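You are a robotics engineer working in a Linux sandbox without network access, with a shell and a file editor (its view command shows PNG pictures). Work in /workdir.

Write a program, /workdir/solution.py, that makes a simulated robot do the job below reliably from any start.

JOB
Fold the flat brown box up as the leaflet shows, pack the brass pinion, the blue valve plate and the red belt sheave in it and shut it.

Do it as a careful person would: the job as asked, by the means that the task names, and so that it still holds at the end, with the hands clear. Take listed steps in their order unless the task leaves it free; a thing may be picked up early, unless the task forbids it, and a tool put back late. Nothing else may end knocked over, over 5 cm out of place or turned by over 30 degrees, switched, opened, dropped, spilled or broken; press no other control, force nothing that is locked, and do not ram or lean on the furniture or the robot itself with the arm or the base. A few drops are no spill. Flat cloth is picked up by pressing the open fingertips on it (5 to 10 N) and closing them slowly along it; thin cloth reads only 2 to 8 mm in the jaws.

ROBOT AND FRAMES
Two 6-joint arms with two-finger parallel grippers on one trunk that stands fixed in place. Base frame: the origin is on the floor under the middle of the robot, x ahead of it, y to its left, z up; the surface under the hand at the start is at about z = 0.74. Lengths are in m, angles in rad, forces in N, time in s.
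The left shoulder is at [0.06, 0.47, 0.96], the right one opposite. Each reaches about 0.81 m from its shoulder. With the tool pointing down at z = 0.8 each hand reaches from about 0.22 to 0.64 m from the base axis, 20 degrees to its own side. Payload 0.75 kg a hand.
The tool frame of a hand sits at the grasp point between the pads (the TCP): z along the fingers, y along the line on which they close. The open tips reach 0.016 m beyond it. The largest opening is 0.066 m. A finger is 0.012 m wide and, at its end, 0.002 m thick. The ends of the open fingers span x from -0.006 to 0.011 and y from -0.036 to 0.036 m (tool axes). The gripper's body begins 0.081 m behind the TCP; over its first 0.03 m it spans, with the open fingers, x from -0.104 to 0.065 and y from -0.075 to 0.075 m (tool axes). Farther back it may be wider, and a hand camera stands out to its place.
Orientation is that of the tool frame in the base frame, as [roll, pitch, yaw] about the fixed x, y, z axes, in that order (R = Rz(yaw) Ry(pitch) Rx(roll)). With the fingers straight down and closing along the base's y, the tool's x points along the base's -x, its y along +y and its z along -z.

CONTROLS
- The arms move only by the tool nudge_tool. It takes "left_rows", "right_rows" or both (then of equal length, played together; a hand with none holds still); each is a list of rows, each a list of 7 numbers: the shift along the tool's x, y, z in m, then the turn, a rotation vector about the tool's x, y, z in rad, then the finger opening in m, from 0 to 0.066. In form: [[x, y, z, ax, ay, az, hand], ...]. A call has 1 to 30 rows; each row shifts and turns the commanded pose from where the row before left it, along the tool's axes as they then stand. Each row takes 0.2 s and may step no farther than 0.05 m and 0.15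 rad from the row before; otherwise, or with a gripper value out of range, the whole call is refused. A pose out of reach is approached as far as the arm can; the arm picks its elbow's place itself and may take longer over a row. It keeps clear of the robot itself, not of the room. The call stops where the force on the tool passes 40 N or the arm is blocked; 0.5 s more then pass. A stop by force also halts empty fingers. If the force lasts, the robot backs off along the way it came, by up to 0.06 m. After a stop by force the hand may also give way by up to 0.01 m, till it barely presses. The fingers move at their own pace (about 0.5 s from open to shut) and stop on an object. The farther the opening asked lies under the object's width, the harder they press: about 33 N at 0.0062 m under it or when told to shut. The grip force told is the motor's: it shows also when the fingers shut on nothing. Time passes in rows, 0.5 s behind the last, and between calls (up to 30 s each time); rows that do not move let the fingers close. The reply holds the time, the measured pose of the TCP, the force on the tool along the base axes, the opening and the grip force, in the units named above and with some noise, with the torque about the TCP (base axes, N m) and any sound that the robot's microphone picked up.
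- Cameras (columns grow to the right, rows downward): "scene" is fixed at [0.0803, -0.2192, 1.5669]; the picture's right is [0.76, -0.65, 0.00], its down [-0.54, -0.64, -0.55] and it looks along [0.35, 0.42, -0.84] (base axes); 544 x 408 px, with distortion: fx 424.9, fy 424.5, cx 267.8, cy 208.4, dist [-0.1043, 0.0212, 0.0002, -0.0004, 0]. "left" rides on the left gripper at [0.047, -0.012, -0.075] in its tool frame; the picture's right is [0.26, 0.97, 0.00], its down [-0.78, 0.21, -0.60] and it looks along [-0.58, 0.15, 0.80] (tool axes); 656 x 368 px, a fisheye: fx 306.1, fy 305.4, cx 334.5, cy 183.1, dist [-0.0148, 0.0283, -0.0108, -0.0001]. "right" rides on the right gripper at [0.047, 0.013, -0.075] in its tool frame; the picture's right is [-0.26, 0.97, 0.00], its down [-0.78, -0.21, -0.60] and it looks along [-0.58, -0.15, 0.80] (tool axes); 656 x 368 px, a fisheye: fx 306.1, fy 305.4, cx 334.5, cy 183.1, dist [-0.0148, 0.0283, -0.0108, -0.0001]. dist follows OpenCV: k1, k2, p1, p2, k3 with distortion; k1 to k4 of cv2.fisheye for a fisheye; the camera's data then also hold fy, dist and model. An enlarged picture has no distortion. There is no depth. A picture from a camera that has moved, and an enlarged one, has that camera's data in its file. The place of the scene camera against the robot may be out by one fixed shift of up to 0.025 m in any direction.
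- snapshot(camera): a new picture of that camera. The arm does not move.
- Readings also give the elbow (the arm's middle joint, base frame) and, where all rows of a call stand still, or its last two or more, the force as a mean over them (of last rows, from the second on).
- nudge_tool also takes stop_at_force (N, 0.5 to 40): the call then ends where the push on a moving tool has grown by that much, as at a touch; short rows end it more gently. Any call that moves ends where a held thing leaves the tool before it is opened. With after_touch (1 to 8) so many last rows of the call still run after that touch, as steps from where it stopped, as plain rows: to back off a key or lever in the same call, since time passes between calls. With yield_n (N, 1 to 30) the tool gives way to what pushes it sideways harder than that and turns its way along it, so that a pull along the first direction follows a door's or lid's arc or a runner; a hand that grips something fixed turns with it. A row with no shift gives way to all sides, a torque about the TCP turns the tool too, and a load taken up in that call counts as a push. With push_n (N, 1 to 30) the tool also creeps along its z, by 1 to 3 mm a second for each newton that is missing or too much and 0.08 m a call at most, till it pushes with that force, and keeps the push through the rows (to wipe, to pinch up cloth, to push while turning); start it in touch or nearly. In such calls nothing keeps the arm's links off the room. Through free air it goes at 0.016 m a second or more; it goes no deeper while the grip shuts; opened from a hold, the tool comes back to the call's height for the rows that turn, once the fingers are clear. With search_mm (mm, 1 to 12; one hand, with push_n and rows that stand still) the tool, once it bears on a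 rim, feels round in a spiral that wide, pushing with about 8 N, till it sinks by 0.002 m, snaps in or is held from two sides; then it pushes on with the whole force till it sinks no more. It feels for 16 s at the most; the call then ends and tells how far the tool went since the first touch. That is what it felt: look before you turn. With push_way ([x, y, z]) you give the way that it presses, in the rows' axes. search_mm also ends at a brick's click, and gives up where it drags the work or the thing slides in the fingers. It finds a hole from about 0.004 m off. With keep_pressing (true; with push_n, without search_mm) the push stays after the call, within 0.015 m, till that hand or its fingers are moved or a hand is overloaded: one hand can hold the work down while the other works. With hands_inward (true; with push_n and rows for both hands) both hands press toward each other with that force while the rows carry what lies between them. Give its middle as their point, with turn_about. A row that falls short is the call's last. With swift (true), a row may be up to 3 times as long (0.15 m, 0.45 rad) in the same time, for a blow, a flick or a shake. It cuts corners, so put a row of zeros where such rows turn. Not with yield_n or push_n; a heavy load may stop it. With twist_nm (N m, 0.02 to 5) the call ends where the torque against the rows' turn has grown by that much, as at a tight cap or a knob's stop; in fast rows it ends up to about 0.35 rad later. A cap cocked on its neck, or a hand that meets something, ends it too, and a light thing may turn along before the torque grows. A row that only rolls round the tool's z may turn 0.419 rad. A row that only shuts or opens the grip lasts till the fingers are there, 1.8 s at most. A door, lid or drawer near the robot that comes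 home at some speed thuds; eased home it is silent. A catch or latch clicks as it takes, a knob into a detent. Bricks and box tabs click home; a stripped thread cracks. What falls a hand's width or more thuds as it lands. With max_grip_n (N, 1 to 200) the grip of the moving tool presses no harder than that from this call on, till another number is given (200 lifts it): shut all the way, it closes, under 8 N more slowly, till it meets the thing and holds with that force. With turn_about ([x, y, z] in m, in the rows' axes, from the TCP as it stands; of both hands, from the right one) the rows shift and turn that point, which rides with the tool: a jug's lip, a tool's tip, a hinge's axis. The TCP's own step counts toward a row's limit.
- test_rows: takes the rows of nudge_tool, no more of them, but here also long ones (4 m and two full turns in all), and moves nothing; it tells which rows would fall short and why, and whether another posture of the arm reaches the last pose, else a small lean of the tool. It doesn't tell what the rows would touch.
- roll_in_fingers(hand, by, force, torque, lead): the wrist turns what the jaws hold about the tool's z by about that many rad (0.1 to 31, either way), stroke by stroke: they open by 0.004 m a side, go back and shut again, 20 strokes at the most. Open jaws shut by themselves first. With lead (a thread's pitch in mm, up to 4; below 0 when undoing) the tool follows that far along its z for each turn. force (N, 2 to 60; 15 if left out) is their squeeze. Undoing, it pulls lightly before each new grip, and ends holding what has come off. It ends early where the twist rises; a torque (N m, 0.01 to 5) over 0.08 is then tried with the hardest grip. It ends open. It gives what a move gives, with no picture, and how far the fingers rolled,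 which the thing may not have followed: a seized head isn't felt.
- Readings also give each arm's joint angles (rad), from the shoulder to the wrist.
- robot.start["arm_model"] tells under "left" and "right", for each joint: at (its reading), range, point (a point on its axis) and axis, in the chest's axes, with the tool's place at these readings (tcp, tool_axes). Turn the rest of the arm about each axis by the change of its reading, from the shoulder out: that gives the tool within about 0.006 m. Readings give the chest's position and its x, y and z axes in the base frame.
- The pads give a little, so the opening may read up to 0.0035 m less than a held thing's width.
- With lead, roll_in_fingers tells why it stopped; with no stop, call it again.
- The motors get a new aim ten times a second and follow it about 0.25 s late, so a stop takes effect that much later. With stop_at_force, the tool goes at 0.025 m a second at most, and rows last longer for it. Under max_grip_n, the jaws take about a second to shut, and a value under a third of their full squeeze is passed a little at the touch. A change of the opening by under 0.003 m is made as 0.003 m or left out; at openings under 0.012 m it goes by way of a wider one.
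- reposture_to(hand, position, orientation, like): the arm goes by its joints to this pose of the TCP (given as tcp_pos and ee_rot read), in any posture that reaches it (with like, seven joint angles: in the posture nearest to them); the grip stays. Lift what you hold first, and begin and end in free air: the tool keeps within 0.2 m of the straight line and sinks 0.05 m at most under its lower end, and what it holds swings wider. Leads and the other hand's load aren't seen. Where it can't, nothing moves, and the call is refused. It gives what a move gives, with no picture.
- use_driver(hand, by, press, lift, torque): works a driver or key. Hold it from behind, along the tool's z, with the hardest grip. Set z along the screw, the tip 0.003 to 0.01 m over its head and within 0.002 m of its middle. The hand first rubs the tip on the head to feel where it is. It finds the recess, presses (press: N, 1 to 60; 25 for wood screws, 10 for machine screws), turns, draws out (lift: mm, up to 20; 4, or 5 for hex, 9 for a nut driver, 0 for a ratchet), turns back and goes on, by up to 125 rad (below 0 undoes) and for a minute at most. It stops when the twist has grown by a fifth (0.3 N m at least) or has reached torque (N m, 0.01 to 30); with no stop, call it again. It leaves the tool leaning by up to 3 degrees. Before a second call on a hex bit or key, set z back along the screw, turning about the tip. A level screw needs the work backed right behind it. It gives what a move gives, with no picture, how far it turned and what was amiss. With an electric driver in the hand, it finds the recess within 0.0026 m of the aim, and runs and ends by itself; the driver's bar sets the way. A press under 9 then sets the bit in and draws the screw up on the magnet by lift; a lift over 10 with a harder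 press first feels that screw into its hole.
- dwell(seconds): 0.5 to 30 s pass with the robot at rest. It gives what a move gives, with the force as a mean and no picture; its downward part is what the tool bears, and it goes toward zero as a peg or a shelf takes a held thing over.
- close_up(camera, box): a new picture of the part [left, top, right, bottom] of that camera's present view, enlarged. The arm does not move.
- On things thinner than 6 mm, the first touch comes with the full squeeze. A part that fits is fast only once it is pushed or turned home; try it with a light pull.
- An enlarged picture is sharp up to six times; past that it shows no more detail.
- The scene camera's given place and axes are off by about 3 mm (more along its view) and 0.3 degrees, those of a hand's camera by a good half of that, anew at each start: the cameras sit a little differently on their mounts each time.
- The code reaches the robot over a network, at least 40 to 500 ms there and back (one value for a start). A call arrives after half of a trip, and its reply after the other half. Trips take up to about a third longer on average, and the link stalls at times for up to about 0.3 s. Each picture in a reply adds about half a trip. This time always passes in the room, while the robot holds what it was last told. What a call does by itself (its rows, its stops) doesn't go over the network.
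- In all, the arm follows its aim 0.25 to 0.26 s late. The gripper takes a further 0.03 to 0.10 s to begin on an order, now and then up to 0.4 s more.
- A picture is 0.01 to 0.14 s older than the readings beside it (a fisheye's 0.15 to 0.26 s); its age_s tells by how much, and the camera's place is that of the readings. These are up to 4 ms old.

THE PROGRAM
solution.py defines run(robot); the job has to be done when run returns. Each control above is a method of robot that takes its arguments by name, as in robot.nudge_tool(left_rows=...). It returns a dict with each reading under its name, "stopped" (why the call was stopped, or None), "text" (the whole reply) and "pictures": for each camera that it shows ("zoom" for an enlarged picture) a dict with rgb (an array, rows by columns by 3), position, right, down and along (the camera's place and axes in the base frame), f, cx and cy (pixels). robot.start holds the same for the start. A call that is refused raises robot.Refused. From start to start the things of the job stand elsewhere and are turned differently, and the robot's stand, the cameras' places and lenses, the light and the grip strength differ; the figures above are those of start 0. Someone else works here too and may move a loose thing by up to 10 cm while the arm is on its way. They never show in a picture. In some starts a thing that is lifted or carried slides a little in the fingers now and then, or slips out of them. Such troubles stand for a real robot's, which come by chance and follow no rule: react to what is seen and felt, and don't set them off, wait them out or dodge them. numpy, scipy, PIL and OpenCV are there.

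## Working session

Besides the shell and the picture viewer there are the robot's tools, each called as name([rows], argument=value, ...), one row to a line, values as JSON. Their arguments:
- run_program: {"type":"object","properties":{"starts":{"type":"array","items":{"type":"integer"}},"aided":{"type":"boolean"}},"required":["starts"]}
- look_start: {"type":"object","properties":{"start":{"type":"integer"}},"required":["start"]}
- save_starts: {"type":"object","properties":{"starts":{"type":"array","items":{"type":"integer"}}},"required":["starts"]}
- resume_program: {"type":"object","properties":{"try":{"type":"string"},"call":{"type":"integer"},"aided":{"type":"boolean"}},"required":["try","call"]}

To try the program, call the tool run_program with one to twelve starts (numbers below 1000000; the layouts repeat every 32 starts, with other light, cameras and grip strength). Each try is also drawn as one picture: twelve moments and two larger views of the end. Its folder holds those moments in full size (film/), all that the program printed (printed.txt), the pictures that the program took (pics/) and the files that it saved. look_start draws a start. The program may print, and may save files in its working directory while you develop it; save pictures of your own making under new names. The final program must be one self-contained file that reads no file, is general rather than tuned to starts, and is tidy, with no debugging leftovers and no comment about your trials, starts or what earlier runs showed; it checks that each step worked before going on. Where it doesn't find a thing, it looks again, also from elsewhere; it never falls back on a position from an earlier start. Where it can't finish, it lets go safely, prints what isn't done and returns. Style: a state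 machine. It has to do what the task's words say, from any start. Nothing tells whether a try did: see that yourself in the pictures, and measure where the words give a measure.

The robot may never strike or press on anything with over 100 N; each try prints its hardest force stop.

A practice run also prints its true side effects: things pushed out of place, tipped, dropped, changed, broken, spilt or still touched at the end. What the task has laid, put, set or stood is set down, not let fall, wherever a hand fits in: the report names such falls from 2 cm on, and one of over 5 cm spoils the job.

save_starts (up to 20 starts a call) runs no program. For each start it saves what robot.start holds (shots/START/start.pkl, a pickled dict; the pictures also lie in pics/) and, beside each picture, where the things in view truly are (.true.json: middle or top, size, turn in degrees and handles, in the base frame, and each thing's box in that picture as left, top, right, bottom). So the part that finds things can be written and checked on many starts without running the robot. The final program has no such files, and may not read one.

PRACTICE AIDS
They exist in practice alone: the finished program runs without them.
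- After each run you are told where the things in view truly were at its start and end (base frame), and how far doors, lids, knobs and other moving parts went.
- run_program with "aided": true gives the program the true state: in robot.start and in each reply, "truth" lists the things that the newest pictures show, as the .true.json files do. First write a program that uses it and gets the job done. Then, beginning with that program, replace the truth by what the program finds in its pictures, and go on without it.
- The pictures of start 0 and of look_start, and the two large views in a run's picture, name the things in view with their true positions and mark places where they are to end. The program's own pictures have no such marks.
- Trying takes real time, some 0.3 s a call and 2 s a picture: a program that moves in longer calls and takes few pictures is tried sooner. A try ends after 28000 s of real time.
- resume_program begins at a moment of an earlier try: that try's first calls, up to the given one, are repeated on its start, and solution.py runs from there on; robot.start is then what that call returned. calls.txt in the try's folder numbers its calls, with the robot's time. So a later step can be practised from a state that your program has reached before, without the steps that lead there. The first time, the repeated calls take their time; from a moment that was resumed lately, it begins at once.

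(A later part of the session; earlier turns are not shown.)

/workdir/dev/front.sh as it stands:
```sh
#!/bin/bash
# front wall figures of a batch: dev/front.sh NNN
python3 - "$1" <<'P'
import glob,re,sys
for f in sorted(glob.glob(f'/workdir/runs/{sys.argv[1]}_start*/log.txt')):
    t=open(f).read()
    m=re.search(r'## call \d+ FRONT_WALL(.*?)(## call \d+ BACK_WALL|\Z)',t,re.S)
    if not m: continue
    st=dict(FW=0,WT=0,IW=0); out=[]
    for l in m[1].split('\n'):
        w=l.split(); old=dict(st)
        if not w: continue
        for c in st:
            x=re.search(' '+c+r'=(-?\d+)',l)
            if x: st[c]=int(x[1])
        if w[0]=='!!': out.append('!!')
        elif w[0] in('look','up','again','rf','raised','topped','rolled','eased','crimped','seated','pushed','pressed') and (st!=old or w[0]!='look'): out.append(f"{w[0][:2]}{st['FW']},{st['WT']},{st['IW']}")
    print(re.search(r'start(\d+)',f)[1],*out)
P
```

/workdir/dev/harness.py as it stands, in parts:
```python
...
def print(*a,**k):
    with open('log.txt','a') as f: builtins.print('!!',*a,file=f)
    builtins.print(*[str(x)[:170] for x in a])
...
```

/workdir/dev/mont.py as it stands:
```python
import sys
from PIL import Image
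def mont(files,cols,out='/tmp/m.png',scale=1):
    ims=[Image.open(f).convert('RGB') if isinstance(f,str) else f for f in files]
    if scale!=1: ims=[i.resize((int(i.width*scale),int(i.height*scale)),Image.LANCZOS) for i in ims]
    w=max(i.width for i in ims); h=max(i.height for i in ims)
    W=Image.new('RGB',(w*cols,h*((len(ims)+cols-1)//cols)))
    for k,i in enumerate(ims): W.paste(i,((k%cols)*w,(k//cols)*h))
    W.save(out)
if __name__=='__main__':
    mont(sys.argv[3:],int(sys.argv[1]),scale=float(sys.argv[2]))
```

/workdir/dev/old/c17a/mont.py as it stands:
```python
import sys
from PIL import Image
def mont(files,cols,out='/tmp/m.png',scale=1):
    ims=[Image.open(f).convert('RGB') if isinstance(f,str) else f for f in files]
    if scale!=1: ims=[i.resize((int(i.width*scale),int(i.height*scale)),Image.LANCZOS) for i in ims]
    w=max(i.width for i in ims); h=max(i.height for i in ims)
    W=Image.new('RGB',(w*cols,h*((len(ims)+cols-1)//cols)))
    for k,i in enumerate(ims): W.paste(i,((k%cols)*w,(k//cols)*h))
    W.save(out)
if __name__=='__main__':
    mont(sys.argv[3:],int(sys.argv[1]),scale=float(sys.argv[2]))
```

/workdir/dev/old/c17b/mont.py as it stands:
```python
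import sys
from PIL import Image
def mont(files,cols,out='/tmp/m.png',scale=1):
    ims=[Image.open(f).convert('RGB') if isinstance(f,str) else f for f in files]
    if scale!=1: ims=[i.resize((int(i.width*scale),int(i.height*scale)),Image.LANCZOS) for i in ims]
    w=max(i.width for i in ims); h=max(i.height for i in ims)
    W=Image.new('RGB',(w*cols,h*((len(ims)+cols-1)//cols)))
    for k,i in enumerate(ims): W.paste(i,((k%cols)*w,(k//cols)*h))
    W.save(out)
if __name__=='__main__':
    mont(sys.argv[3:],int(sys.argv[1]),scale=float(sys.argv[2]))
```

```bash
cd /workdir && ls dev && cat dev/final && sh dev/front.sh 151 2>&1 | head -60; grep -n -i -B8 -A8 "force" runs/151_start262/printed.txt | head -60
```

```text
10_math.py
20_box.py
30_arm.py
40_sight.py
45_parts.py
50_job.py
60_pack.py
70_lid.py
80_job.py
dbg.py
dry.py
ed.py
final
front.sh
geo.py
harness.py
leaflet.png
load.py
mk
mont.py
old
out
partset.py
plans.py
relook.py
tabs.py
#!/bin/bash
cd /workdir; (cat dev/[1-8]*.py | grep -v '#dev$' | sed 's/self.fits = \[tracker.update(view, calibrating) for view in views\]/for view in views:\n                tracker.update(view, calibrating)/'; printf '\n\ndef run(robot):\n    Job(robot).run()\n') > solution.py; python3 -m py_compile solution.py; wc -l solution.py
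239 lo0,11,0 rf91,60,10 to89,98,14 se89,70,109 pu89,80,99 lo90,80,99 pr90,89,90
240 lo0,12,0 rf91,60,8 to88,98,14 se90,81,100 pu90,81,97 lo89,82,97 pr89,88,91
241 lo0,15,0 rf91,53,10 to89,98,10 se89,76,93 se89,80,100 pu89,80,98 pr89,84,95
242 lo0,14,0 rf91,52,9 to88,98,12 se90,70,108 pu90,80,100 pr90,80,98
243 lo0,7,7 rf91,43,22 to88,97,22 se90,80,100 pu90,80,98 lo89,81,98 pr89,84,96
244 lo0,12,0 rf91,55,10 to88,97,13 se90,70,108 pu90,79,100 pr90,90,89
245 lo0,17,0 rf91,52,10 to89,98,12 se89,70,108 pu89,80,99 lo90,80,99 pr90,90,89
246 lo0,11,0 rf91,64,8 to91,98,24 se91,70,109 pu91,79,100 lo90,79,100 pr89,86,93
247 lo0,16,0 rf91,53,11 to89,98,11 se89,73,98 se89,78,102 pu89,81,98 pr89,84,95
250 lo0,7,10 rf91,41,27 to89,97,22 se89,81,100 pu89,81,98 pr89,89,90
252 lo0,11,0 rf91,59,9 to91,98,12 se91,70,108 pu91,80,99 lo90,80,99 pr89,85,94
262 lo0,18,2 rf91,53,12 to91,96,23 se91,70,109 pu91,80,100 lo90,80,100 pr89,86,93
1:Trying to turn in the back ears: a move was cut short: stopped in row 9 (left hand): the force on the tool passed its limit at 65 N (the readings are from after the stop)
2-The box is folded, packed and shut.
3-fS=92 nS=90 fFE=90 nFE=90 fBE=90 nBE=89 FW=89 WT=90 IW=90 BW=87 L=93 fW=95 nW=95 FL=87 real 1160
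```

```bash
cd /workdir && sed -n 365,430p dev/50_job.py; grep -n "BACK_EARS\|FRONT_EARS" runs/151_start262/log.txt
```

```text
        self.shift(self.right, 0.385 if sign > 0 else 0.425, 0.085)
        self.hover(self.left, self.box.at(112 * sign, 5, 0), self.tool(*lean), OPEN)
        self.check_hold(self.right)
        self.fold_up(SIDES[sign] + " side", 45, (5, lean, OPEN), (50, lean, OPEN), 83, 88, 0.24)

    def fold_ear(self, arm, name, axes, peak):
        """Comes down astride the ear and sweeps it round the corner; low at first, or the side would tip in."""
        side, (_, v), _, outline = PANELS[name]
        u = PANELS[side][1][0]
        radius = (max(abs(corner[1] - v) for corner in outline) - 15) / 1000

        def way(degrees):
            return self.box.way(-np.sign(u) * sin(degrees), np.sign(v) * cos(degrees), 0)

        def pose(degrees, clear=0.0):
            along, inward = way(degrees), way(degrees + 90)
            height, opening = np.interp(degrees, (60, 110), (13, 26)), np.interp(degrees, (-30, 20), (OPEN, 0.036))
            corners = finger_corners(axes, self.box.way(u, 0, 0), opening, (42 - height) / 1000)
            tip = self.box.at(u, v, height) + (radius - corners[::2].mean(0) @ along) * along
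            return tip - (max(corners @ inward) + HALF + clear) * inward, axes, opening

        first = min(self.box.angle[name], 0) - 8
        self.hover(arm, *pose(first, 0.005))
        arm.line(*pose(first, 0.005), pace=0.015)
        self.probe('down')  #dev
        for degrees in np.linspace(first, peak, 24):
            push = np.interp(degrees, (first, first + 30, 150), (0, 1.5, 2.5))
            arm.line(*pose(degrees), force=push * way(degrees + 90))
        arm.wait(16)
        self.probe('ear')  #dev
        for degrees in np.linspace(peak - 15, 70, 4):
            arm.line(*pose(degrees), force=np.zeros(3))
        self.tracker.expect({name: 90, side: self.box.angle[side] - 4}, 5)

    def fold_ears(self, end):
        arm, holder = (self.left, self.right) if end == "back" else (self.right, self.left)
        ears = [f"{side} {end} ear" for side in ("near", "far")]

        def step_back():
            self.hover(arm, self.box.at(0, 130 * arm.side, 0), self.tool(*EAR_LEANS["near", end]), 0.036)

        self.straighten()
        step_back()
        if end == "back":
            self.pin(holder, 0, -35, self.tool(0, 32, 0))
            self.shift(holder, 0.40, 0.08)
        else:
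            self.pin(holder, 0, 35, self.tool(0, -30, 180))
            self.shift(holder, 0.385, 0.015)
        for _ in range(6):
            step_back()
            self.check_hold(holder, [sweep(ear, -45, 90) for ear in ears])
            out = [ear for ear in ears if self.box.angle[ear] < 45]
            self.tracker.expect({ear: 90 for ear in ears if ear not in out}, 2)
            if not out:
                return
            side = out[0].split()[0]
            self.fold_ear(arm, out[0], self.tool(*EAR_LEANS[side, end]), 170 if side == "far" else 162)
        raise Trouble(f"the {end} ears do not turn in")

    def square_side(self, arm, sign):
        """Pushes a side upright until its ears stand on the base."""
        axes, out, opening = self.tool(*EAR_LEANS[SIDES[sign], "front"]), self.box.way(sign, 0, 0), 0.036
        finger = axes[:, 1] * np.sign(axes[:, 1] @ out) * opening / 2
        outside, against = (self.box.at(sign * u, -40, 38) - finger for u in (109, 93))
        self.hover(arm, outside, axes, opening)
54:## call 112 BACK_EARS real 272
59:## call 124 BACK_EARS real 300
63:## call 140 FRONT_EARS real 353
```

```bash
cd /workdir && sed -n 50,66p runs/151_start262/log.txt | cut -c1-330; sed -n 110,126p runs/151_start262/calls.txt | cut -c1-260; ls runs/151_start262 | tr '\n' ' ' | cut -c1-1500
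```

```text
   short 2.6 nS=147 nFE=-29 nBE=-29 | l [-32 45 29] e[-1 -1 2] F[-6 2 14] g66.0
   short 2.0 nS=149 nFE=-35 nBE=-35 | l [-31 45 29] e[-1 0 2] F[-4 -1 13] g66.0
   short 0.8 nFE=-42 nBE=-42 | l [-31 46 28] e[0 0 1] F[-6 -1 13] g65.5
look 112 [486, 193, 109] m0.00 t=206 d[1 2]0 @[0.42, 0.083]0 nS=89/89 nFE=-22/-22 nBE=-22/-23
## call 112 BACK_EARS real 272
   drag r -25 F[ 6.  7. 25.] z-0
look 118 [413, 152, 103] m0.01 t=216 d[1 1]0 @[0.4, 0.077]-1 nBE=-22/-0
!! Trying to turn in the back ears: a move was cut short: stopped in row 9 (left hand): the force on the tool passed its limit at 65 N (the readings are from after the stop); the commanded pose is now the measured one
look 124 [393, 476, 460] m0.00 t=229 d[1 1]1 @[0.401, 0.077]-1 nS=78/78 nBE=-22/90(5)
## call 124 BACK_EARS real 300
look 129 [364, 209, 112] m0.00 t=240 d[1 2]1 @[0.401, 0.077]-1 nBE=-22/-23
look 134 [367, 197, 112] m0.00 t=255 d[1 1]1 @[0.401, 0.077]-1 nBE=90/91(6)
look 140 [367, 163, 103] m0.00 t=271 d[1 1]1 @[0.401, 0.077]-1 fS=82/82 fBE=96/90(6)
## call 140 FRONT_EARS real 353
   drag l -25 F[ 4. -1. 24.] z-1
look 146 [345, 86, 151] m0.03 t=282 d[1 1]0 @[0.386, 0.02]-1 fBE=96/95 nBE=90/89
look 151 [399, 47, 112] m0.03 t=298 d[1 1]0 @[0.386, 0.02]-1 nS=81/70 nFE=92/89(6)
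110 206.4 s close_up
111 206.9 s snapshot
112 207.4 s snapshot
113 212.4 s nudge_tool
114 214.4 s nudge_tool
115 215.6 s nudge_tool
116 215.9 s close_up
117 216.4 s snapshot
118 216.9 s snapshot
119 220.0 s nudge_tool
120 226.8 s nudge_tool
121 228.6 s nudge_tool
122 228.9 s close_up
123 229.4 s snapshot
124 229.9 s snapshot
125 237.6 s nudge_tool
126 239.6 s nudge_tool
calls.txt d_004.jpg d_008.jpg d_012.jpg d_016.jpg d_060.jpg d_065.jpg d_069.jpg d_074.jpg d_078.jpg d_083.jpg d_092.jpg d_098.jpg d_103.jpg d_112.jpg d_118.jpg d_124.jpg d_129.jpg d_134.jpg d_140.jpg d_146.jpg d_151.jpg d_157.jpg d_162.jpg d_167.jpg d_172.jpg d_182.jpg d_188.jpg d_193.jpg d_197.jpg d_203.jpg d_209.jpg d_213.jpg d_258.jpg d_263.jpg d_269.jpg d_273.jpg d_279.jpg d_284.jpg d_289.jpg d_294.jpg d_298.jpg d_304.jpg d_309.jpg d_313.jpg d_318.jpg d_322.jpg d_327.jpg d_331.jpg d_337.jpg d_344.jpg film film.png log.txt pics printed.txt solution.py state_0_FIND.pkl state_112_BACK_EARS.pkl state_124_BACK_EARS.pkl state_140_FRONT_EARS.pkl state_157_FRONT_WALL.pkl state_16_CLEAR.pkl state_183_BACK_WALL.pkl state_209_PACK.pkl state_254_FAR_WING.pkl state_279_NEAR_WING.pkl state_304_FLAP.pkl state_318_SHUT.pkl state_55_PLACE.pkl state_55_TURN.pkl state_74_FAR_SIDE.pkl state_92_NEAR_SIDE.pkl t_CLEAR.png t_FAR_SIDE.png t_TURN.png 
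```

```bash
cd /workdir && cat dev/30_arm.py
```

```text
# The arms. A pose is that of the point where the shut fingertips meet.

UPPER_ARM, BEND, FOREARM, HAND = 0.30586, 0.1961, 0.300, 0.1997
TIP = np.array([0.0025, 0.0, 0.016])
OPEN = 0.066
LOWEST = np.array([-3.0, -1.75, 0.40, -3.0, -1.78, -3.0])
HIGHEST = np.array([3.0, 1.20, 3.00, 3.0, 2.14, 3.0])
STIFFNESS = np.array([73.0, 280.0, 215.0, 58.0, 85.0, 25.0])
FRICTION = np.array([4.7, 12.5, 8.0, 2.0, 1.5, 5.0]) / 1000
SAG = np.array([0.0, -8.0, 3.0, 0.0, -2.5, 0.0]) / 1000

Step = namedtuple("Step", "q opening force")


class OutOfReach(Trouble):
    pass


class Arm:
    """One arm: its kinematics, what is known of its errors, and the steps that it is to take next."""

    def __init__(self, name, reply):
        self.name = name
        self.side = 1 if name == "left" else -1
        self.shoulder = np.array([0.06, 0.47 * self.side, reply["chest position"][2]])
        self.home = np.array([0.38, 0.06 + 0.28 * self.side, TABLE + 0.2])
        self.signs = np.array([-1, 1, 1, -1, 1, -1.0]) if name == "left" else np.ones(6)
        self.offset, self.shift, self.bias = np.zeros(6), np.zeros(3), SAG.copy()
        self.read(reply)
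        self.anchor(self.opening)
        self.adrift = False

    def chain(self, q):
        """Fingertip pose and Jacobian of a faultless arm."""
        waist = rz(q[0])
        elbow = self.shoulder + waist @ ry(q[1] + BEND)[:, 2] * UPPER_ARM
        forearm = waist @ ry(q[1] + q[2])
        wrist = elbow + forearm[:, 2] * FOREARM
        rolled = forearm @ rz(q[3])
        axes = rolled @ ry(q[4]) @ rz(q[5])
        tip = wrist + axes @ (TIP + HAND * UP)
        turns = np.array([UP, waist[:, 1], waist[:, 1], forearm[:, 2], rolled[:, 1], axes[:, 2]])
        points = np.array([self.shoulder, self.shoulder, elbow, wrist, wrist, wrist])
        return tip, axes, np.vstack([np.cross(turns, tip - points).T, turns.T])

    def place(self, q):
        """The true pose at these joint readings."""
        tip, axes, _ = self.chain(q + self.offset)
        return tip + self.shift, axes

    def solve(self, tip, axes, near):
        """The joint readings, nearest to those given, at which the true pose is this one."""
        d = tip - self.shift - axes @ (TIP + HAND * UP) - self.shoulder
        c = (d @ d - UPPER_ARM ** 2 - FOREARM ** 2) / (2 * UPPER_ARM * FOREARM)
        if abs(c) > 1:
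            raise OutOfReach(f"the {self.name} arm does not reach {np.round(tip, 3)}")
        bend = np.arccos(c)
        q1 = np.arctan2(d[1], d[0])
        q2 = np.arctan2(np.hypot(d[0], d[1]), d[2]) - np.arctan2(FOREARM * np.sin(bend), UPPER_ARM + FOREARM * c) - BEND
        m = (rz(q1) @ ry(q2 + bend + BEND)).T @ axes
        q4, q5, q6 = np.arctan2(m[1, 2], m[0, 2]), np.arccos(np.clip(m[2, 2], -1, 1)), np.arctan2(m[2, 1], -m[2, 0])
        both = wrap(np.array([[q1, q2, bend + BEND, q4, q5, q6],
                              [q1, q2, bend + BEND, q4 + np.pi, -q5, q6 + np.pi]]) - self.offset)
        q = min(both, key=lambda q: np.abs(q - near).sum())
        if (q < LOWEST).any() or (q > HIGHEST).any():
            raise OutOfReach(f"the {self.name} arm meets a joint limit at {np.round(tip, 3)}")
        return q

    def stretch(self, tip, axes):
        """How far the wrist is from the shoulder at this pose."""
        return np.linalg.norm(tip - (HAND + TIP[2]) * axes[:, 2] - self.shoulder)

    def read(self, reply):
        """Blends the readings of the joints and of the tool into one set of joint angles."""
        joints = reply[self.name + "_joint angles"]
        q = np.array(joints[:2] + joints[3:]) * self.signs
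        tip, axes, jacobian = self.chain(q)
        told = Rotation.from_euler("xyz", reply[self.name + "_ee_rot"]).as_matrix()
        miss = np.r_[reply[self.name + "_tcp_pos"] + axes @ TIP - tip, rotvec(told @ axes.T)]
        weight = 1 / np.array([0.0003] * 3 + [0.002] * 3)
        system = np.vstack([jacobian * weight[:, None], np.eye(6) / 0.0007])
        self.q = q + np.linalg.lstsq(system, np.r_[miss * weight, np.zeros(6)], rcond=None)[0]
        self.opening = reply[self.name + "_gripper_width"]
        self.force = np.array(reply[self.name + "_contact_force"])

    def anchor(self, opening):
        """Takes the pose that the arm reads for the robot's own aim, until a rest in free air tells better."""
        self.aim, self.way, self.steps, self.adrift = self.q.copy(), np.zeros(6), [], True
        self.done = Step(self.q.copy(), min(opening, OPEN), np.zeros(3))

    @property
    def last(self):
        return self.steps[-1] if self.steps else self.done

    @property
    def pose(self):
        return self.place(self.q)

    @property
    def target(self):
        return self.place(self.last.q)

    @property
    def miss(self):
        return self.pose[0] - self.place(self.done.q)[0]

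    def line(self, tip=None, axes=None, opening=None, force=None, pace=0.02, rows=1):
        """Queues a straight move, pace m a row. The force is what the tool is to press with at its end."""
        first = self.last
        start, was = self.target
        tip, axes = start if tip is None else np.asarray(tip), was if axes is None else axes
        opening = first.opening if opening is None else opening
        force = first.force if force is None else np.asarray(force, float)
        turn = rotvec(was.T @ axes)
        rows = max(rows, int(np.ceil(max(np.linalg.norm(tip - start), 0.25 * np.linalg.norm(turn)) / pace)))
        for share in np.arange(1, rows + 1) / rows:
            q = self.solve(start + (tip - start) * share, was @ rotation(turn * share), self.last.q)
            self.steps.append(Step(q, opening, first.force + (force - first.force) * share))

    def swing(self, tip, axes, opening=None):
        """Queues a move by the joints that eases to its end."""
        first = self.last
        q = self.solve(tip, axes, first.q * [1, 1, 1, 0.3, 0, 0.3] + [0, 0, 0, 0, 1, 0])
        probes = [self.chain(first.q + (q - first.q) * share) for share in np.linspace(0, 1, 9)]
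        rows = 2 + int(8 * max(max(np.linalg.norm(b[0] - a[0]) / 0.042, np.linalg.norm(rotvec(a[1].T @ b[1])) / 0.13)
                               for a, b in zip(probes, probes[1:])))
        shares = np.cumsum(np.minimum(np.arange(rows, 0, -1) ** 2, 6))
        self.steps += [Step(first.q + (q - first.q) * share, first.opening if opening is None else opening, np.zeros(3))
                       for share in shares / shares[-1]]

    def wait(self, rows=1, opening=None):
        self.steps += [self.last if opening is None else self.last._replace(opening=opening)] * rows

    def command(self, step):
        """The joint aims that bring the arm to a step against its friction, its sag and the load."""
        was, now = (s.q + self.chain(s.q)[2][:3].T @ s.force / STIFFNESS for s in (self.done, step))
        if step.force[2] < -15 and np.allclose(step.q, self.done.q, atol=1e-4):
            was = step.q
        self.way, self.done = np.clip(self.way + (now - was) / 0.001, -1, 1), step
        return now + self.bias + FRICTION * self.way

    def learn(self):
        """Takes note of how far from its aim a free arm has come to rest."""
        if self.done.force.any() or self.target[0][2] < TABLE + 0.015:
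            return
        if self.adrift:
            self.aim, self.adrift = self.aim + self.q - self.done.q, False
        elif np.linalg.norm(self.miss) < 0.012:
            self.bias = self.bias + 0.5 * (self.done.q - self.q)

    def row(self, aim, opening):
        (tip, axes, _), (new_tip, new_axes, _) = self.chain(self.aim), self.chain(aim)
        self.aim = aim
        shift = axes.T @ (new_tip - new_axes @ TIP - tip) + TIP
        return [*map(float, shift), *map(float, rotvec(axes.T @ new_axes)), float(np.clip(opening, 0, OPEN))]

    def parts(self, aim):
        """Into how many rows the way to this aim has to be cut."""
        (tip, axes, _), (new_tip, new_axes, _) = self.chain(self.aim), self.chain(aim)
        return 1 + int(max(np.linalg.norm(new_tip - tip) / 0.045, np.linalg.norm(rotvec(axes.T @ new_axes)) / 0.14))


class Arms:
    """Plays the queued steps of both arms together."""

    def __init__(self, robot):
        self.robot, self.reply, self.clicks = robot, robot.start, 0
        self.left, self.right = self.both = Arm("left", robot.start), Arm("right", robot.start)

    def take(self, reply):
        self.reply = reply
        for arm in self.both:
            arm.read(reply)

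    def untwist(self, arm):
        """Leaves it to the robot to take a free arm home whose wrist has flipped."""
        if abs(arm.q[3]) > 1.4 and arm.q[4] < 0.1 and arm.pose[0][2] > TABLE + 0.05:
            usual = self.robot.start[arm.name + "_joint angles"]
            self.take(self.robot.reposture_to(hand=arm.name, position=arm.home.tolist(),
                                              orientation=[np.pi, 0.0, np.pi], like=usual))
            arm.anchor(arm.opening)

    def level(self):
        """Lets the arm with fewer steps wait for the other."""
        longest = max(len(arm.steps) for arm in self.both)
        for arm in self.both:
            arm.wait(longest - len(arm.steps))

    def rows(self, plan):
        """One call's rows from the start of the plan, and for each row the entry of the plan that it leads to."""
        rows, entries = {arm.name + "_rows": [] for arm in self.both}, []
        for index, entry in enumerate(plan):
            parts = max(arm.parts(aim) for arm, (aim, _) in zip(self.both, entry))
            if len(entries) + parts > 30:
                break
            for left in range(parts, 0, -1):
                for arm, (aim, opening) in zip(self.both, entry):
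                    rows[arm.name + "_rows"].append(arm.row(arm.aim + (aim - arm.aim) / left, opening))
            entries += [index] * parts
        return rows, entries

    def play(self, carrying=False):
        """Card that slips from between the fingers stops a call too; the move then goes on."""
        travelling = [arm for arm in self.both if np.abs(arm.last.q - arm.done.q).max() > 0.05 and not carrying]
        idle = [arm for arm in self.both if not arm.steps]
        self.level()
        plan = [[(arm.aim if arm in idle else arm.command(step), step.opening) for arm, step in zip(self.both, steps)]
                for steps in zip(self.left.steps, self.right.steps)]
        for arm in self.both:
            arm.steps = []
        slips = 0
        while plan:
            rows, entries = self.rows(plan)
            self.take(self.robot.nudge_tool(**rows))
            barred = re.search(r".*(out of reach|would meet).*", self.reply["text"])
            stop = self.reply["stopped"] or (barred[0] if barred else "")
            self.clicks += str(self.reply.get("heard")).count("click")
            if not stop:
                plan = plan[entries[-1] + 1:]
                continue
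            row = re.search(r"row (\d+)", stop)
            plan = plan[entries[min(int(row[1]), len(entries)) - 1 if row else -1]:]
            if carrying or slips > 10 or "held thing" not in stop:
                for arm, (_, opening) in zip(self.both, plan[0]):
                    arm.anchor(opening)
                raise Trouble(f"a move was cut short: {stop}")
            self.halted(self.both, stop)  #dev
            slips += 1
            for arm in self.both:
                arm.aim = arm.q.copy()
        for arm in travelling:
            arm.learn()
```

```bash
cd /workdir && python3 dev/mont.py 1 0.8 runs/151_start262/d_112.jpg runs/151_start262/d_118.jpg runs/151_start262/d_124.jpg runs/151_start262/d_129.jpg; python3 -c "
from PIL import Image; print(Image.open('/tmp/m.png').size)"; cat dev/40_sight.py
```

```text
(1564, 1280)


# Sight: the box's outline in the pictures tells its place, its creases and the errors of the arms

BOX, FOLDS = slice(0, 6), slice(6, 20)
JOINTS = {"left": slice(20, 26), "right": slice(35, 41)}
SHIFT = {"left": slice(26, 29), "right": slice(41, 44)}
MOUNT = {"left": slice(29, 35), "right": slice(44, 50), "scene": slice(50, 56)}
BLUR = slice(56, 62)
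AREA = np.array([[0.15, -0.55], [0.85, 0.75]])


def balanced(picture):
    """The picture without its colour cast, as told by the robot's own dark grey parts."""
    rgb = cv2.GaussianBlur(np.asarray(picture, np.float32), (0, 0), 0.7)
    bright, clipped = rgb.mean(2), rgb[..., 0] > 245
    grey = rgb[(bright > 12) & (bright < np.clip(np.percentile(bright, 30), 30, 70))]
    grey = grey[np.ptp(grey, axis=1) < 0.45 * grey.mean(1)]
    if len(grey) > 500:
        rgb /= np.median(grey / grey.mean(1, keepdims=True), 0) ** 0.85
    red, green, blue = rgb.transpose(2, 0, 1)
    red[clipped] = np.maximum(red, green + 0.67 * (green - blue))[clipped]
    return rgb


def rimmed(patches, rim):
    """Those patches whose border has a good share of the rim's colour."""
    count, labels = cv2.connectedComponents(np.uint8(patches))
    borders = np.int32(cv2.dilate(np.float32(labels), np.ones((5, 5))))[~patches]
    return patches & (np.bincount(borders, rim[~patches], count) > 0.25 * np.bincount(borders, minlength=count))[labels]


class View:
    """A picture with the place of its camera."""

    def __init__(self, picture, camera, arm=None):
        self.picture, self.camera, self.arm = picture, camera, arm
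        self.q = arm.q.copy() if arm else None
        self.told = (np.array(picture["position"]), Rotation.from_matrix(
            np.stack([picture["right"], picture["down"], picture["along"]], 1)).as_matrix())
        self.eye, self.axes = self.told
        self.rgb = balanced(picture["rgb"])
        red, green, blue = self.rgb.transpose(2, 0, 1)
        self.bright, self.warmth = self.rgb.mean(2), np.log((red + 5) / (blue + 5))
        self.yellowness = (green - blue) / np.maximum(red - blue, 1)
        brown = (self.warmth > 0.22) & (self.warmth < 0.8) & (np.abs(self.yellowness - 0.6) < 0.25)
        self.card = brown & (self.bright > 35)
        self.table = (self.warmth < -0.04) & (self.warmth > -0.45) & (self.bright > 45)
        yellow = (self.warmth > 0.2) & (self.yellowness > np.interp(self.warmth, (0.5, 0.7), (0.72, 0.52)))
        self.paint = {"red": (self.warmth > 0.45) & (np.abs(self.yellowness) < 0.3),
                      "blue": (self.warmth < -0.55) & (self.bright > 15),
                      "brass": yellow | rimmed(np.asarray(picture["rgb"])[..., 0] > 238, yellow)}

    def correct(self, mount):
        """Puts the camera where the errors of its arm and of its mount say that it is."""
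        self.eye, self.axes = self.told
        if self.arm:
            (read_tip, read_axes, _), (tip, axes) = self.arm.chain(self.q), self.arm.place(self.q)
            turn = axes @ read_axes.T
            self.eye, self.axes = tip + turn @ (self.eye - read_tip), turn @ self.axes
        self.eye, self.axes = self.eye + self.axes @ mount[:3], self.axes @ rotation(mount[3:])

    def project(self, points):
        x, y, z = np.moveaxis((points - self.eye) @ self.axes, -1, 0)
        model, k = self.picture.get("model"), self.picture.get("dist")
        if model == "fisheye":
            r = np.hypot(x, y) + 1e-12
            t = np.arctan2(r, z)
            scale = t * np.polyval([*k[::-1], 1], np.minimum(t, 1.4) ** 2) / r
            a, b = x * scale, y * scale
        else:
            a, b = x / np.maximum(z, 1e-3), y / np.maximum(z, 1e-3)
            if model == "radial":
                r2 = np.minimum(a * a + b * b, 1.5)
                scale = np.polyval([k[4], k[1], k[0], 1], r2)
                a, b = (a * scale + 2 * k[2] * a * b + k[3] * (r2 + 2 * a * a),
                        b * scale + k[2] * (r2 + 2 * b * b) + 2 * k[3] * a * b)
        f = self.picture["f"]
        return np.stack([f * a + self.picture["cx"], self.picture.get("fy", f) * b + self.picture["cy"]], -1)

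    def plan(self, image, height, cell, area=AREA):
        """The picture as seen from straight above on a level plane: rows along x, columns along y."""
        x, y = np.meshgrid(*(np.arange(a, b, cell) for a, b in zip(*area)), indexing="ij")
        points = np.stack([x, y, np.full(x.shape, height)], -1)
        return self.sample(image, self.project(points), 0) * (unit(points - self.eye) @ self.axes[:, 2] > 0.4)

    @staticmethod
    def sample(image, pixels, outside=np.nan):
        return map_coordinates(image.astype(np.float32), [pixels[..., 1], pixels[..., 0]], order=1, cval=outside)


class Table:
    """What the pictures have shown of the table's top, which may stand at an angle to the robot."""

    CELL = 0.004
    SHIFTS = np.mgrid[0:0.041:0.005, -0.09:0.091:0.005].reshape(2, -1).T

    def __init__(self):
        self.votes, self.outline, self.bare = 0, None, None

    def add(self, views):
        """A place counts only if what lies below it looks like the table too, which leaves out the top's rim."""
        for view in views:
            cool = view.table & (view.warmth < 0.5 * np.percentile(np.r_[view.warmth[view.table], -0.2], 25))
            evidence = cool - 0.4 * ((view.warmth > 0.02) & (view.bright > 45) & ~view.card)
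            votes = np.minimum(*(view.plan(evidence, TABLE - depth, self.CELL) for depth in (0, 0.035)))
            places = AREA[0] + self.CELL * np.moveaxis(np.indices(votes.shape), 0, -1)
            steep = np.linalg.norm(places - view.eye[:2], axis=-1) < 1.7 * (view.eye[2] - TABLE)
            self.votes += votes * (steep if view.arm else 1)
        top = cv2.morphologyEx(np.uint8(self.votes > 0.5), cv2.MORPH_OPEN, np.ones((5, 5)))
        _, labels, stats, _ = cv2.connectedComponentsWithStats(top)
        top *= (stats[:, cv2.CC_STAT_AREA] * self.CELL ** 2 > 0.015)[labels]
        if not top.any():
            raise Trouble("the table is not to be seen")
        self.outline = cv2.convexHull(np.float32(places[top > 0]))
        self.bare = cv2.distanceTransform(cv2.morphologyEx(top, cv2.MORPH_CLOSE, np.ones((25, 25))), cv2.DIST_L2, 5)

    def footing(self, point):
        """How far a point keeps from the table's edges."""
        return cv2.pointPolygonTest(self.outline, (point[0], point[1]), True)

    def clearance(self, point):
        """How far the top is bare round a point, small things aside."""
        return self.CELL * self.bare[tuple(np.int32((point[:2] - AREA[0]) / self.CELL + 0.5))]

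    def nearest(self, x, y, *needs):
        """The place nearest to this one that meets the needs: so far to its right, so much footing."""
        def cost(shift):
            short = max(need - self.footing(shift + (x, y - right)) for right, need in needs)
            return 10 * max(short, 0) + np.hypot(2 * shift[0], shift[1])

        return min(self.SHIFTS, key=cost) + (x, y)


def twist(about, axes):
    """What shifts along these axes and turns round them through a point do, as shifts and turns about the origin."""
    return np.block([[axes, np.cross(about, axes.T).T], [np.zeros((3, 3)), axes]])


class Tracker:
    """A Kalman filter over the box and the errors of arms and cameras, fed with the box's edges."""

    def __init__(self, arms):
        self.arms, self.box = arms, Box()
        self.mount = {camera: np.zeros(6) for camera in MOUNT}
        spread = np.zeros(BLUR.stop)
        for hand in JOINTS:
            spread[JOINTS[hand]] = [0.012, 0.012, 0.015, 0.05, 0.05, 0.05]
            spread[SHIFT[hand]] = 0.002
            spread[MOUNT[hand]] = [0.0015] * 3 + [0.003] * 3
        spread[MOUNT["scene"]] = [0.012] * 3 + [0.005] * 3
        self.covariance = np.diag(spread ** 2)

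    def forget(self, indices, spread):
        self.covariance[indices, :] = self.covariance[:, indices] = 0
        self.covariance[indices, indices] = np.square(spread)

    def loosen(self, mm=2.0, degrees=1.0):
        """The box may have slid; it lies flat on the table."""
        self.box.origin[2], self.box.axes = TABLE + HALF, rz(self.box.yaw)
        self.covariance[[0, 1, 5], [0, 1, 5]] += np.array([mm / 1000, mm / 1000, np.radians(degrees)]) ** 2
        self.forget([2, 3, 4], [0.0001, 0.001, 0.001])

    def expect(self, angles, spread):
        """Sets creases to these angles, give or take so many degrees."""
        self.box.angle.update(angles)
        self.forget([FOLDS.start + CREASES.index(crease) for crease in angles], np.radians(spread))

    def doubt(self, crease):
        index = FOLDS.start + CREASES.index(crease)
        return np.degrees(np.sqrt(self.covariance[index, index]))

    def apply(self, change):
        self.box.origin = self.box.origin + change[:3]
        self.box.axes = rotation(change[3:6]) @ self.box.axes
        for crease, turn in zip(CREASES, change[FOLDS]):
            self.box.angle[crease] += np.degrees(turn)
        for arm in self.arms.both:
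            arm.offset = arm.offset + change[JOINTS[arm.name]]
            arm.shift = arm.shift + change[SHIFT[arm.name]]
        for camera in MOUNT:
            self.mount[camera] = self.mount[camera] + change[MOUNT[camera]]

    def influence(self, view, points, panels, gradient):
        """How each unknown changes a pixel measure that has this gradient at these points of the box."""
        wrench = np.c_[gradient, np.cross(points, gradient)]
        rows = np.zeros((len(points), BLUR.stop))
        rows[:, BOX] = wrench @ twist(self.box.origin, np.eye(3))
        for index, crease in enumerate(CREASES):
            _, pivot, axis, _ = PANELS[crease]
            axis = self.box.frame(crease)[0] @ [*axis, 0]
            rows[:, FOLDS.start + index] = wrench @ np.r_[np.cross(self.box.on(crease, *pivot), axis), axis]
        rows[:, FOLDS] *= CARRIES[panels]
        rows[:, MOUNT[view.camera]] = rows[:, BLUR] = -wrench @ twist(view.eye, view.axes)
        if view.arm:
            tip, _, jacobian = view.arm.chain(view.q + view.arm.offset)
            rows[:, JOINTS[view.camera]] = -wrench @ twist(tip, np.eye(3)) @ jacobian
            rows[:, SHIFT[view.camera]] = -gradient
        return rows

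    def outline(self, view):
        """The points where the box should stand against the background, and the picture's normal there."""
        frames = [self.box.frame(name) for name in NAMES]
        axes, shifts = np.array([f[0] for f in frames])[EDGE_PANEL], np.array([f[1] for f in frames])[EDGE_PANEL]
        points = np.einsum("nij,nj->ni", axes, EDGE_POINT) + shifts
        outward, face = np.einsum("nij,nj->ni", axes, EDGE_NORMAL), axes[:, :, 2]
        rays = points - view.eye
        corner = np.sign((rays * face).sum(1) * (rays * outward).sum(1))[:, None]
        points = points - corner * HALF * face
        rays = points - view.eye
        across = unit(np.cross(rays, np.cross(face, outward)))
        across *= np.sign((across * (outward - corner * face)).sum(1))[:, None]
        step = 3 * np.linalg.norm(rays, axis=1)[:, None] / view.picture["f"]
        free = (self.box.cast(view.eye, rays + across * step)[0] < 0) & (rays @ view.axes[:, 2] > 0.01)
        points, across, tangent = points[free], across[free], np.cross(face, outward)[free]
        pixels = view.project(points)
        slopes = np.stack([(view.project(points + nudge) - pixels) * 1e5 for nudge in np.eye(3) / 1e5], 2)
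        normal = unit(np.einsum("nij,nj->ni", slopes, tangent)[:, ::-1] * (1, -1) + 1e-9)
        gradient = np.einsum("ni,nij->nj", normal, slopes)
        sign = np.sign((gradient * across).sum(1))[:, None]
        return points, EDGE_PANEL[free], pixels, normal * sign, gradient * sign

    @staticmethod
    def edges(view, pixels, normal, reach):
        """How far along each normal the card gives way to the background, and where it does so at all."""
        steps = np.arange(-np.ceil(reach.max()) - 4, np.ceil(reach.max()) + 4.1, 0.5)
        line = pixels[:, None] + steps[None, :, None] * normal[:, None]
        contrast, card, warmth, bright = (view.sample(image, line) for image in (
            view.rgb[..., 0] - view.rgb[..., 2], view.card, view.warmth, view.bright))
        fall = np.nan_to_num(contrast[:, 5:-7] - contrast[:, 7:-5])
        near = np.abs(steps[6:-6]) / reach[:, None]
        lit = bright[:, 12:] / (bright[:, :-12] + 1)
        behind = (warmth[:, 12:] < -0.04) & (lit > 0.3) | (warmth[:, 12:] < 0.12) & (lit > 0.55)
        fits = (card[:, :-12] > 0.5) & behind & (near <= 1)
        score = np.where(fits, fall * (1 - 0.5 * near), 0)
        each, best = np.arange(len(pixels)), np.clip(score.argmax(1), 1, score.shape[1] - 2)
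        a, b, c = fall[each, best - 1], fall[each, best], fall[each, best + 1]
        return steps[6:-6][best] + 0.25 * np.clip((a - c) / (a - 2 * b + c - 1e-6), -1, 1), score[each, best] > 4

    def known(self, degrees):
        """The panels whose creases are known that well."""
        return [name for name in NAMES if all(self.doubt(crease) < degrees for crease in carried_by(name))]

    def stencil(self, box, eye, cell):
        """The box's shadow on the table round its middle, as cast from the eye, with a rim of the other sign."""
        known, middle = self.known(10), 90
        sure, whole = np.zeros((2, 2 * middle + 1, 2 * middle + 1), np.uint8)
        for name in NAMES:
            axes, shift = box.frame(name)
            rays = np.array(PANELS[name][3]) / 1000 @ axes[:, :2].T + shift - eye
            stretch = 1 / np.maximum(rays[:, 2:] / (box.origin[2] - eye[2]), 0.1)
            corners = (eye + rays * stretch - box.origin)[:, 1::-1] / cell + middle
            for image in (sure, whole) if name in known and stretch.max() < 1.3 else (whole,):
                cv2.fillPoly(image, [np.int32(corners * 16)], 1, shift=4)
        return sure.astype(np.float32) - (cv2.dilate(sure, np.ones((9, 9))) > whole)

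    def search(self, views, turn, reach, shape=()):
        """The place near the present one where the box covers most card, and how many square m of it."""
        cell, best, box = 0.004, (-np.inf, None), self.box.copy(shape)
        plans = [view.plan(view.card.astype(np.float32) - view.table, TABLE + 2 * HALF, cell) for view in views]
        places = AREA[0] + cell * np.moveaxis(np.indices(plans[0].shape), 0, -1)
        too_far = np.linalg.norm(places - self.box.origin[:2], axis=-1) > reach
        for yaw in self.box.yaw + np.radians(np.arange(-turn, turn, 3)):
            box.axes = rz(yaw)
            score = sum(cv2.filter2D(plan, -1, self.stencil(box, view.eye, cell), borderType=cv2.BORDER_CONSTANT)
                        for view, plan in zip(views, plans)) * cell ** 2 - too_far
            if score.max() > best[0]:
                best = score.max(), Box(*places.reshape(-1, 2)[score.argmax()], yaw)
        return best[1], best[0]

    def relocate(self, views, guesses):
        """Searches for the box in its present shape and in a sample of the guesses at it."""
        shapes = [{}] + guesses[::max(1, len(guesses) // 9)]
        seen, area = max((self.search(views, 45, 0.16, shape) for shape in shapes), key=lambda match: match[1])
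        if area < 0.012:
            raise Trouble("the box is out of sight")
        self.box.origin, self.box.axes = seen.origin, seen.axes
        self.loosen(12, 4)

    @staticmethod
    def cover(view, box, names):
        """Where in the picture these panels are."""
        image = np.zeros(view.card.shape, np.uint8)
        for name in names:
            axes, shift = box.frame(name)
            pixels = view.project(EDGE_POINT[EDGE_PANEL == NAMES.index(name)] @ axes.T + shift)
            cv2.fillPoly(image, [np.int32(np.clip(pixels, -2000, 2000) * 16)], 1, shift=4)
        return image > 0

    def scan(self, views, guesses):
        """For each guess at some creases: by how many square mm the panels on them cover more card than table."""
        moved = [name for name in NAMES if guesses[0].keys() & carried_by(name)]
        scores = np.zeros(len(guesses))
        for view in views:
            free = ~self.cover(view, self.box, [name for name in NAMES if name not in moved])
            pixel = 1000 * np.linalg.norm(self.box.on(moved[0], *PANELS[moved[0]][3][0]) - view.eye) / view.picture["f"]
            evidence = (view.card.astype(np.float32) - view.table) * free * pixel ** 2
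            scores += [evidence[self.cover(view, self.box.copy(guess), moved)].sum() for guess in guesses]
        return scores

    def misfit(self, views):
        """The share of table among what shows where the box should be."""
        covers = [self.cover(view, self.box, self.known(5)) for view in views]
        table, card = np.sum([(view.table[on].sum(), view.card[on].sum()) for view, on in zip(views, covers)], 0)
        return table / (table + card + 1)

    def leap(self, view, seen):
        """The likeliest change of the unknowns that puts the box where a search saw it."""
        spots = [(u, v, 3) for u in (-90, 90) for v in (-120, 0, 120, 240)]
        points, goals = (np.array([box.at(*spot) for spot in spots]) for box in (self.box, seen))
        rows, misses = [], []
        for point, goal in zip(points, goals):
            ray = unit(goal - view.eye)
            across = np.eye(3) - np.outer(ray, ray)
            rows.append(self.influence(view, np.array([point] * 3), [0] * 3, across))
            misses.append(across @ (goal - point))
        rows, misses = np.vstack(rows), np.concatenate(misses)
        gain = self.covariance @ rows.T
        return gain @ np.linalg.solve(rows @ gain + 0.008 ** 2 * np.eye(len(rows)), misses)

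    def update(self, view, wide=False):
        """Fits the model to a picture. Returns how many points of its outline lie on an edge there."""
        view.correct(self.mount[view.camera])
        seen, area = self.search([view], 18, 0.1) if wide else (None, 0)
        self.forget(list(range(BLUR.start, BLUR.stop)), [0.0003] * 3 + [0.0015] * 3)
        prior = self.covariance + 1e-14 * np.eye(BLUR.stop)
        information, change = np.linalg.inv(prior), self.leap(view, seen) if area > 0.023 else np.zeros(BLUR.stop)
        self.apply(change)
        for limit in (30, 30, 20, 12, 8, 5, 3, 2.5):
            view.correct(self.mount[view.camera] + change[BLUR])
            points, panels, pixels, normal, gradient = self.outline(view)
            rows = self.influence(view, points, panels, gradient)
            reach = np.clip(3 * np.sqrt(((rows @ prior) * rows).sum(1)), 2.5, limit)
            miss, found = self.edges(view, pixels, normal, reach) if len(points) else (reach, reach < 0)
            if found.sum() < 12:
                self.apply(-change)
                return 0
            rows, miss, step = rows[found], miss[found], np.zeros(BLUR.stop)
            for floor in (max(0.5, limit / 4), max(0.5, limit / 8), 0.5, 0.5, 0.5):
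                left = miss - rows @ step
                scale = max(floor, 1.5 * np.median(np.abs(left)))
                weight = 0.25 / (scale ** 2 + left ** 2)
                total = information + rows.T @ (rows * weight[:, None])
                step = np.linalg.solve(total, rows.T @ (weight * miss) - information @ change)
            self.apply(step)
            change = change + step
        self.covariance = np.linalg.inv(total)
        view.correct(self.mount[view.camera] + change[BLUR])
        return int((np.abs(miss - rows @ step) < 1.0).sum())
```

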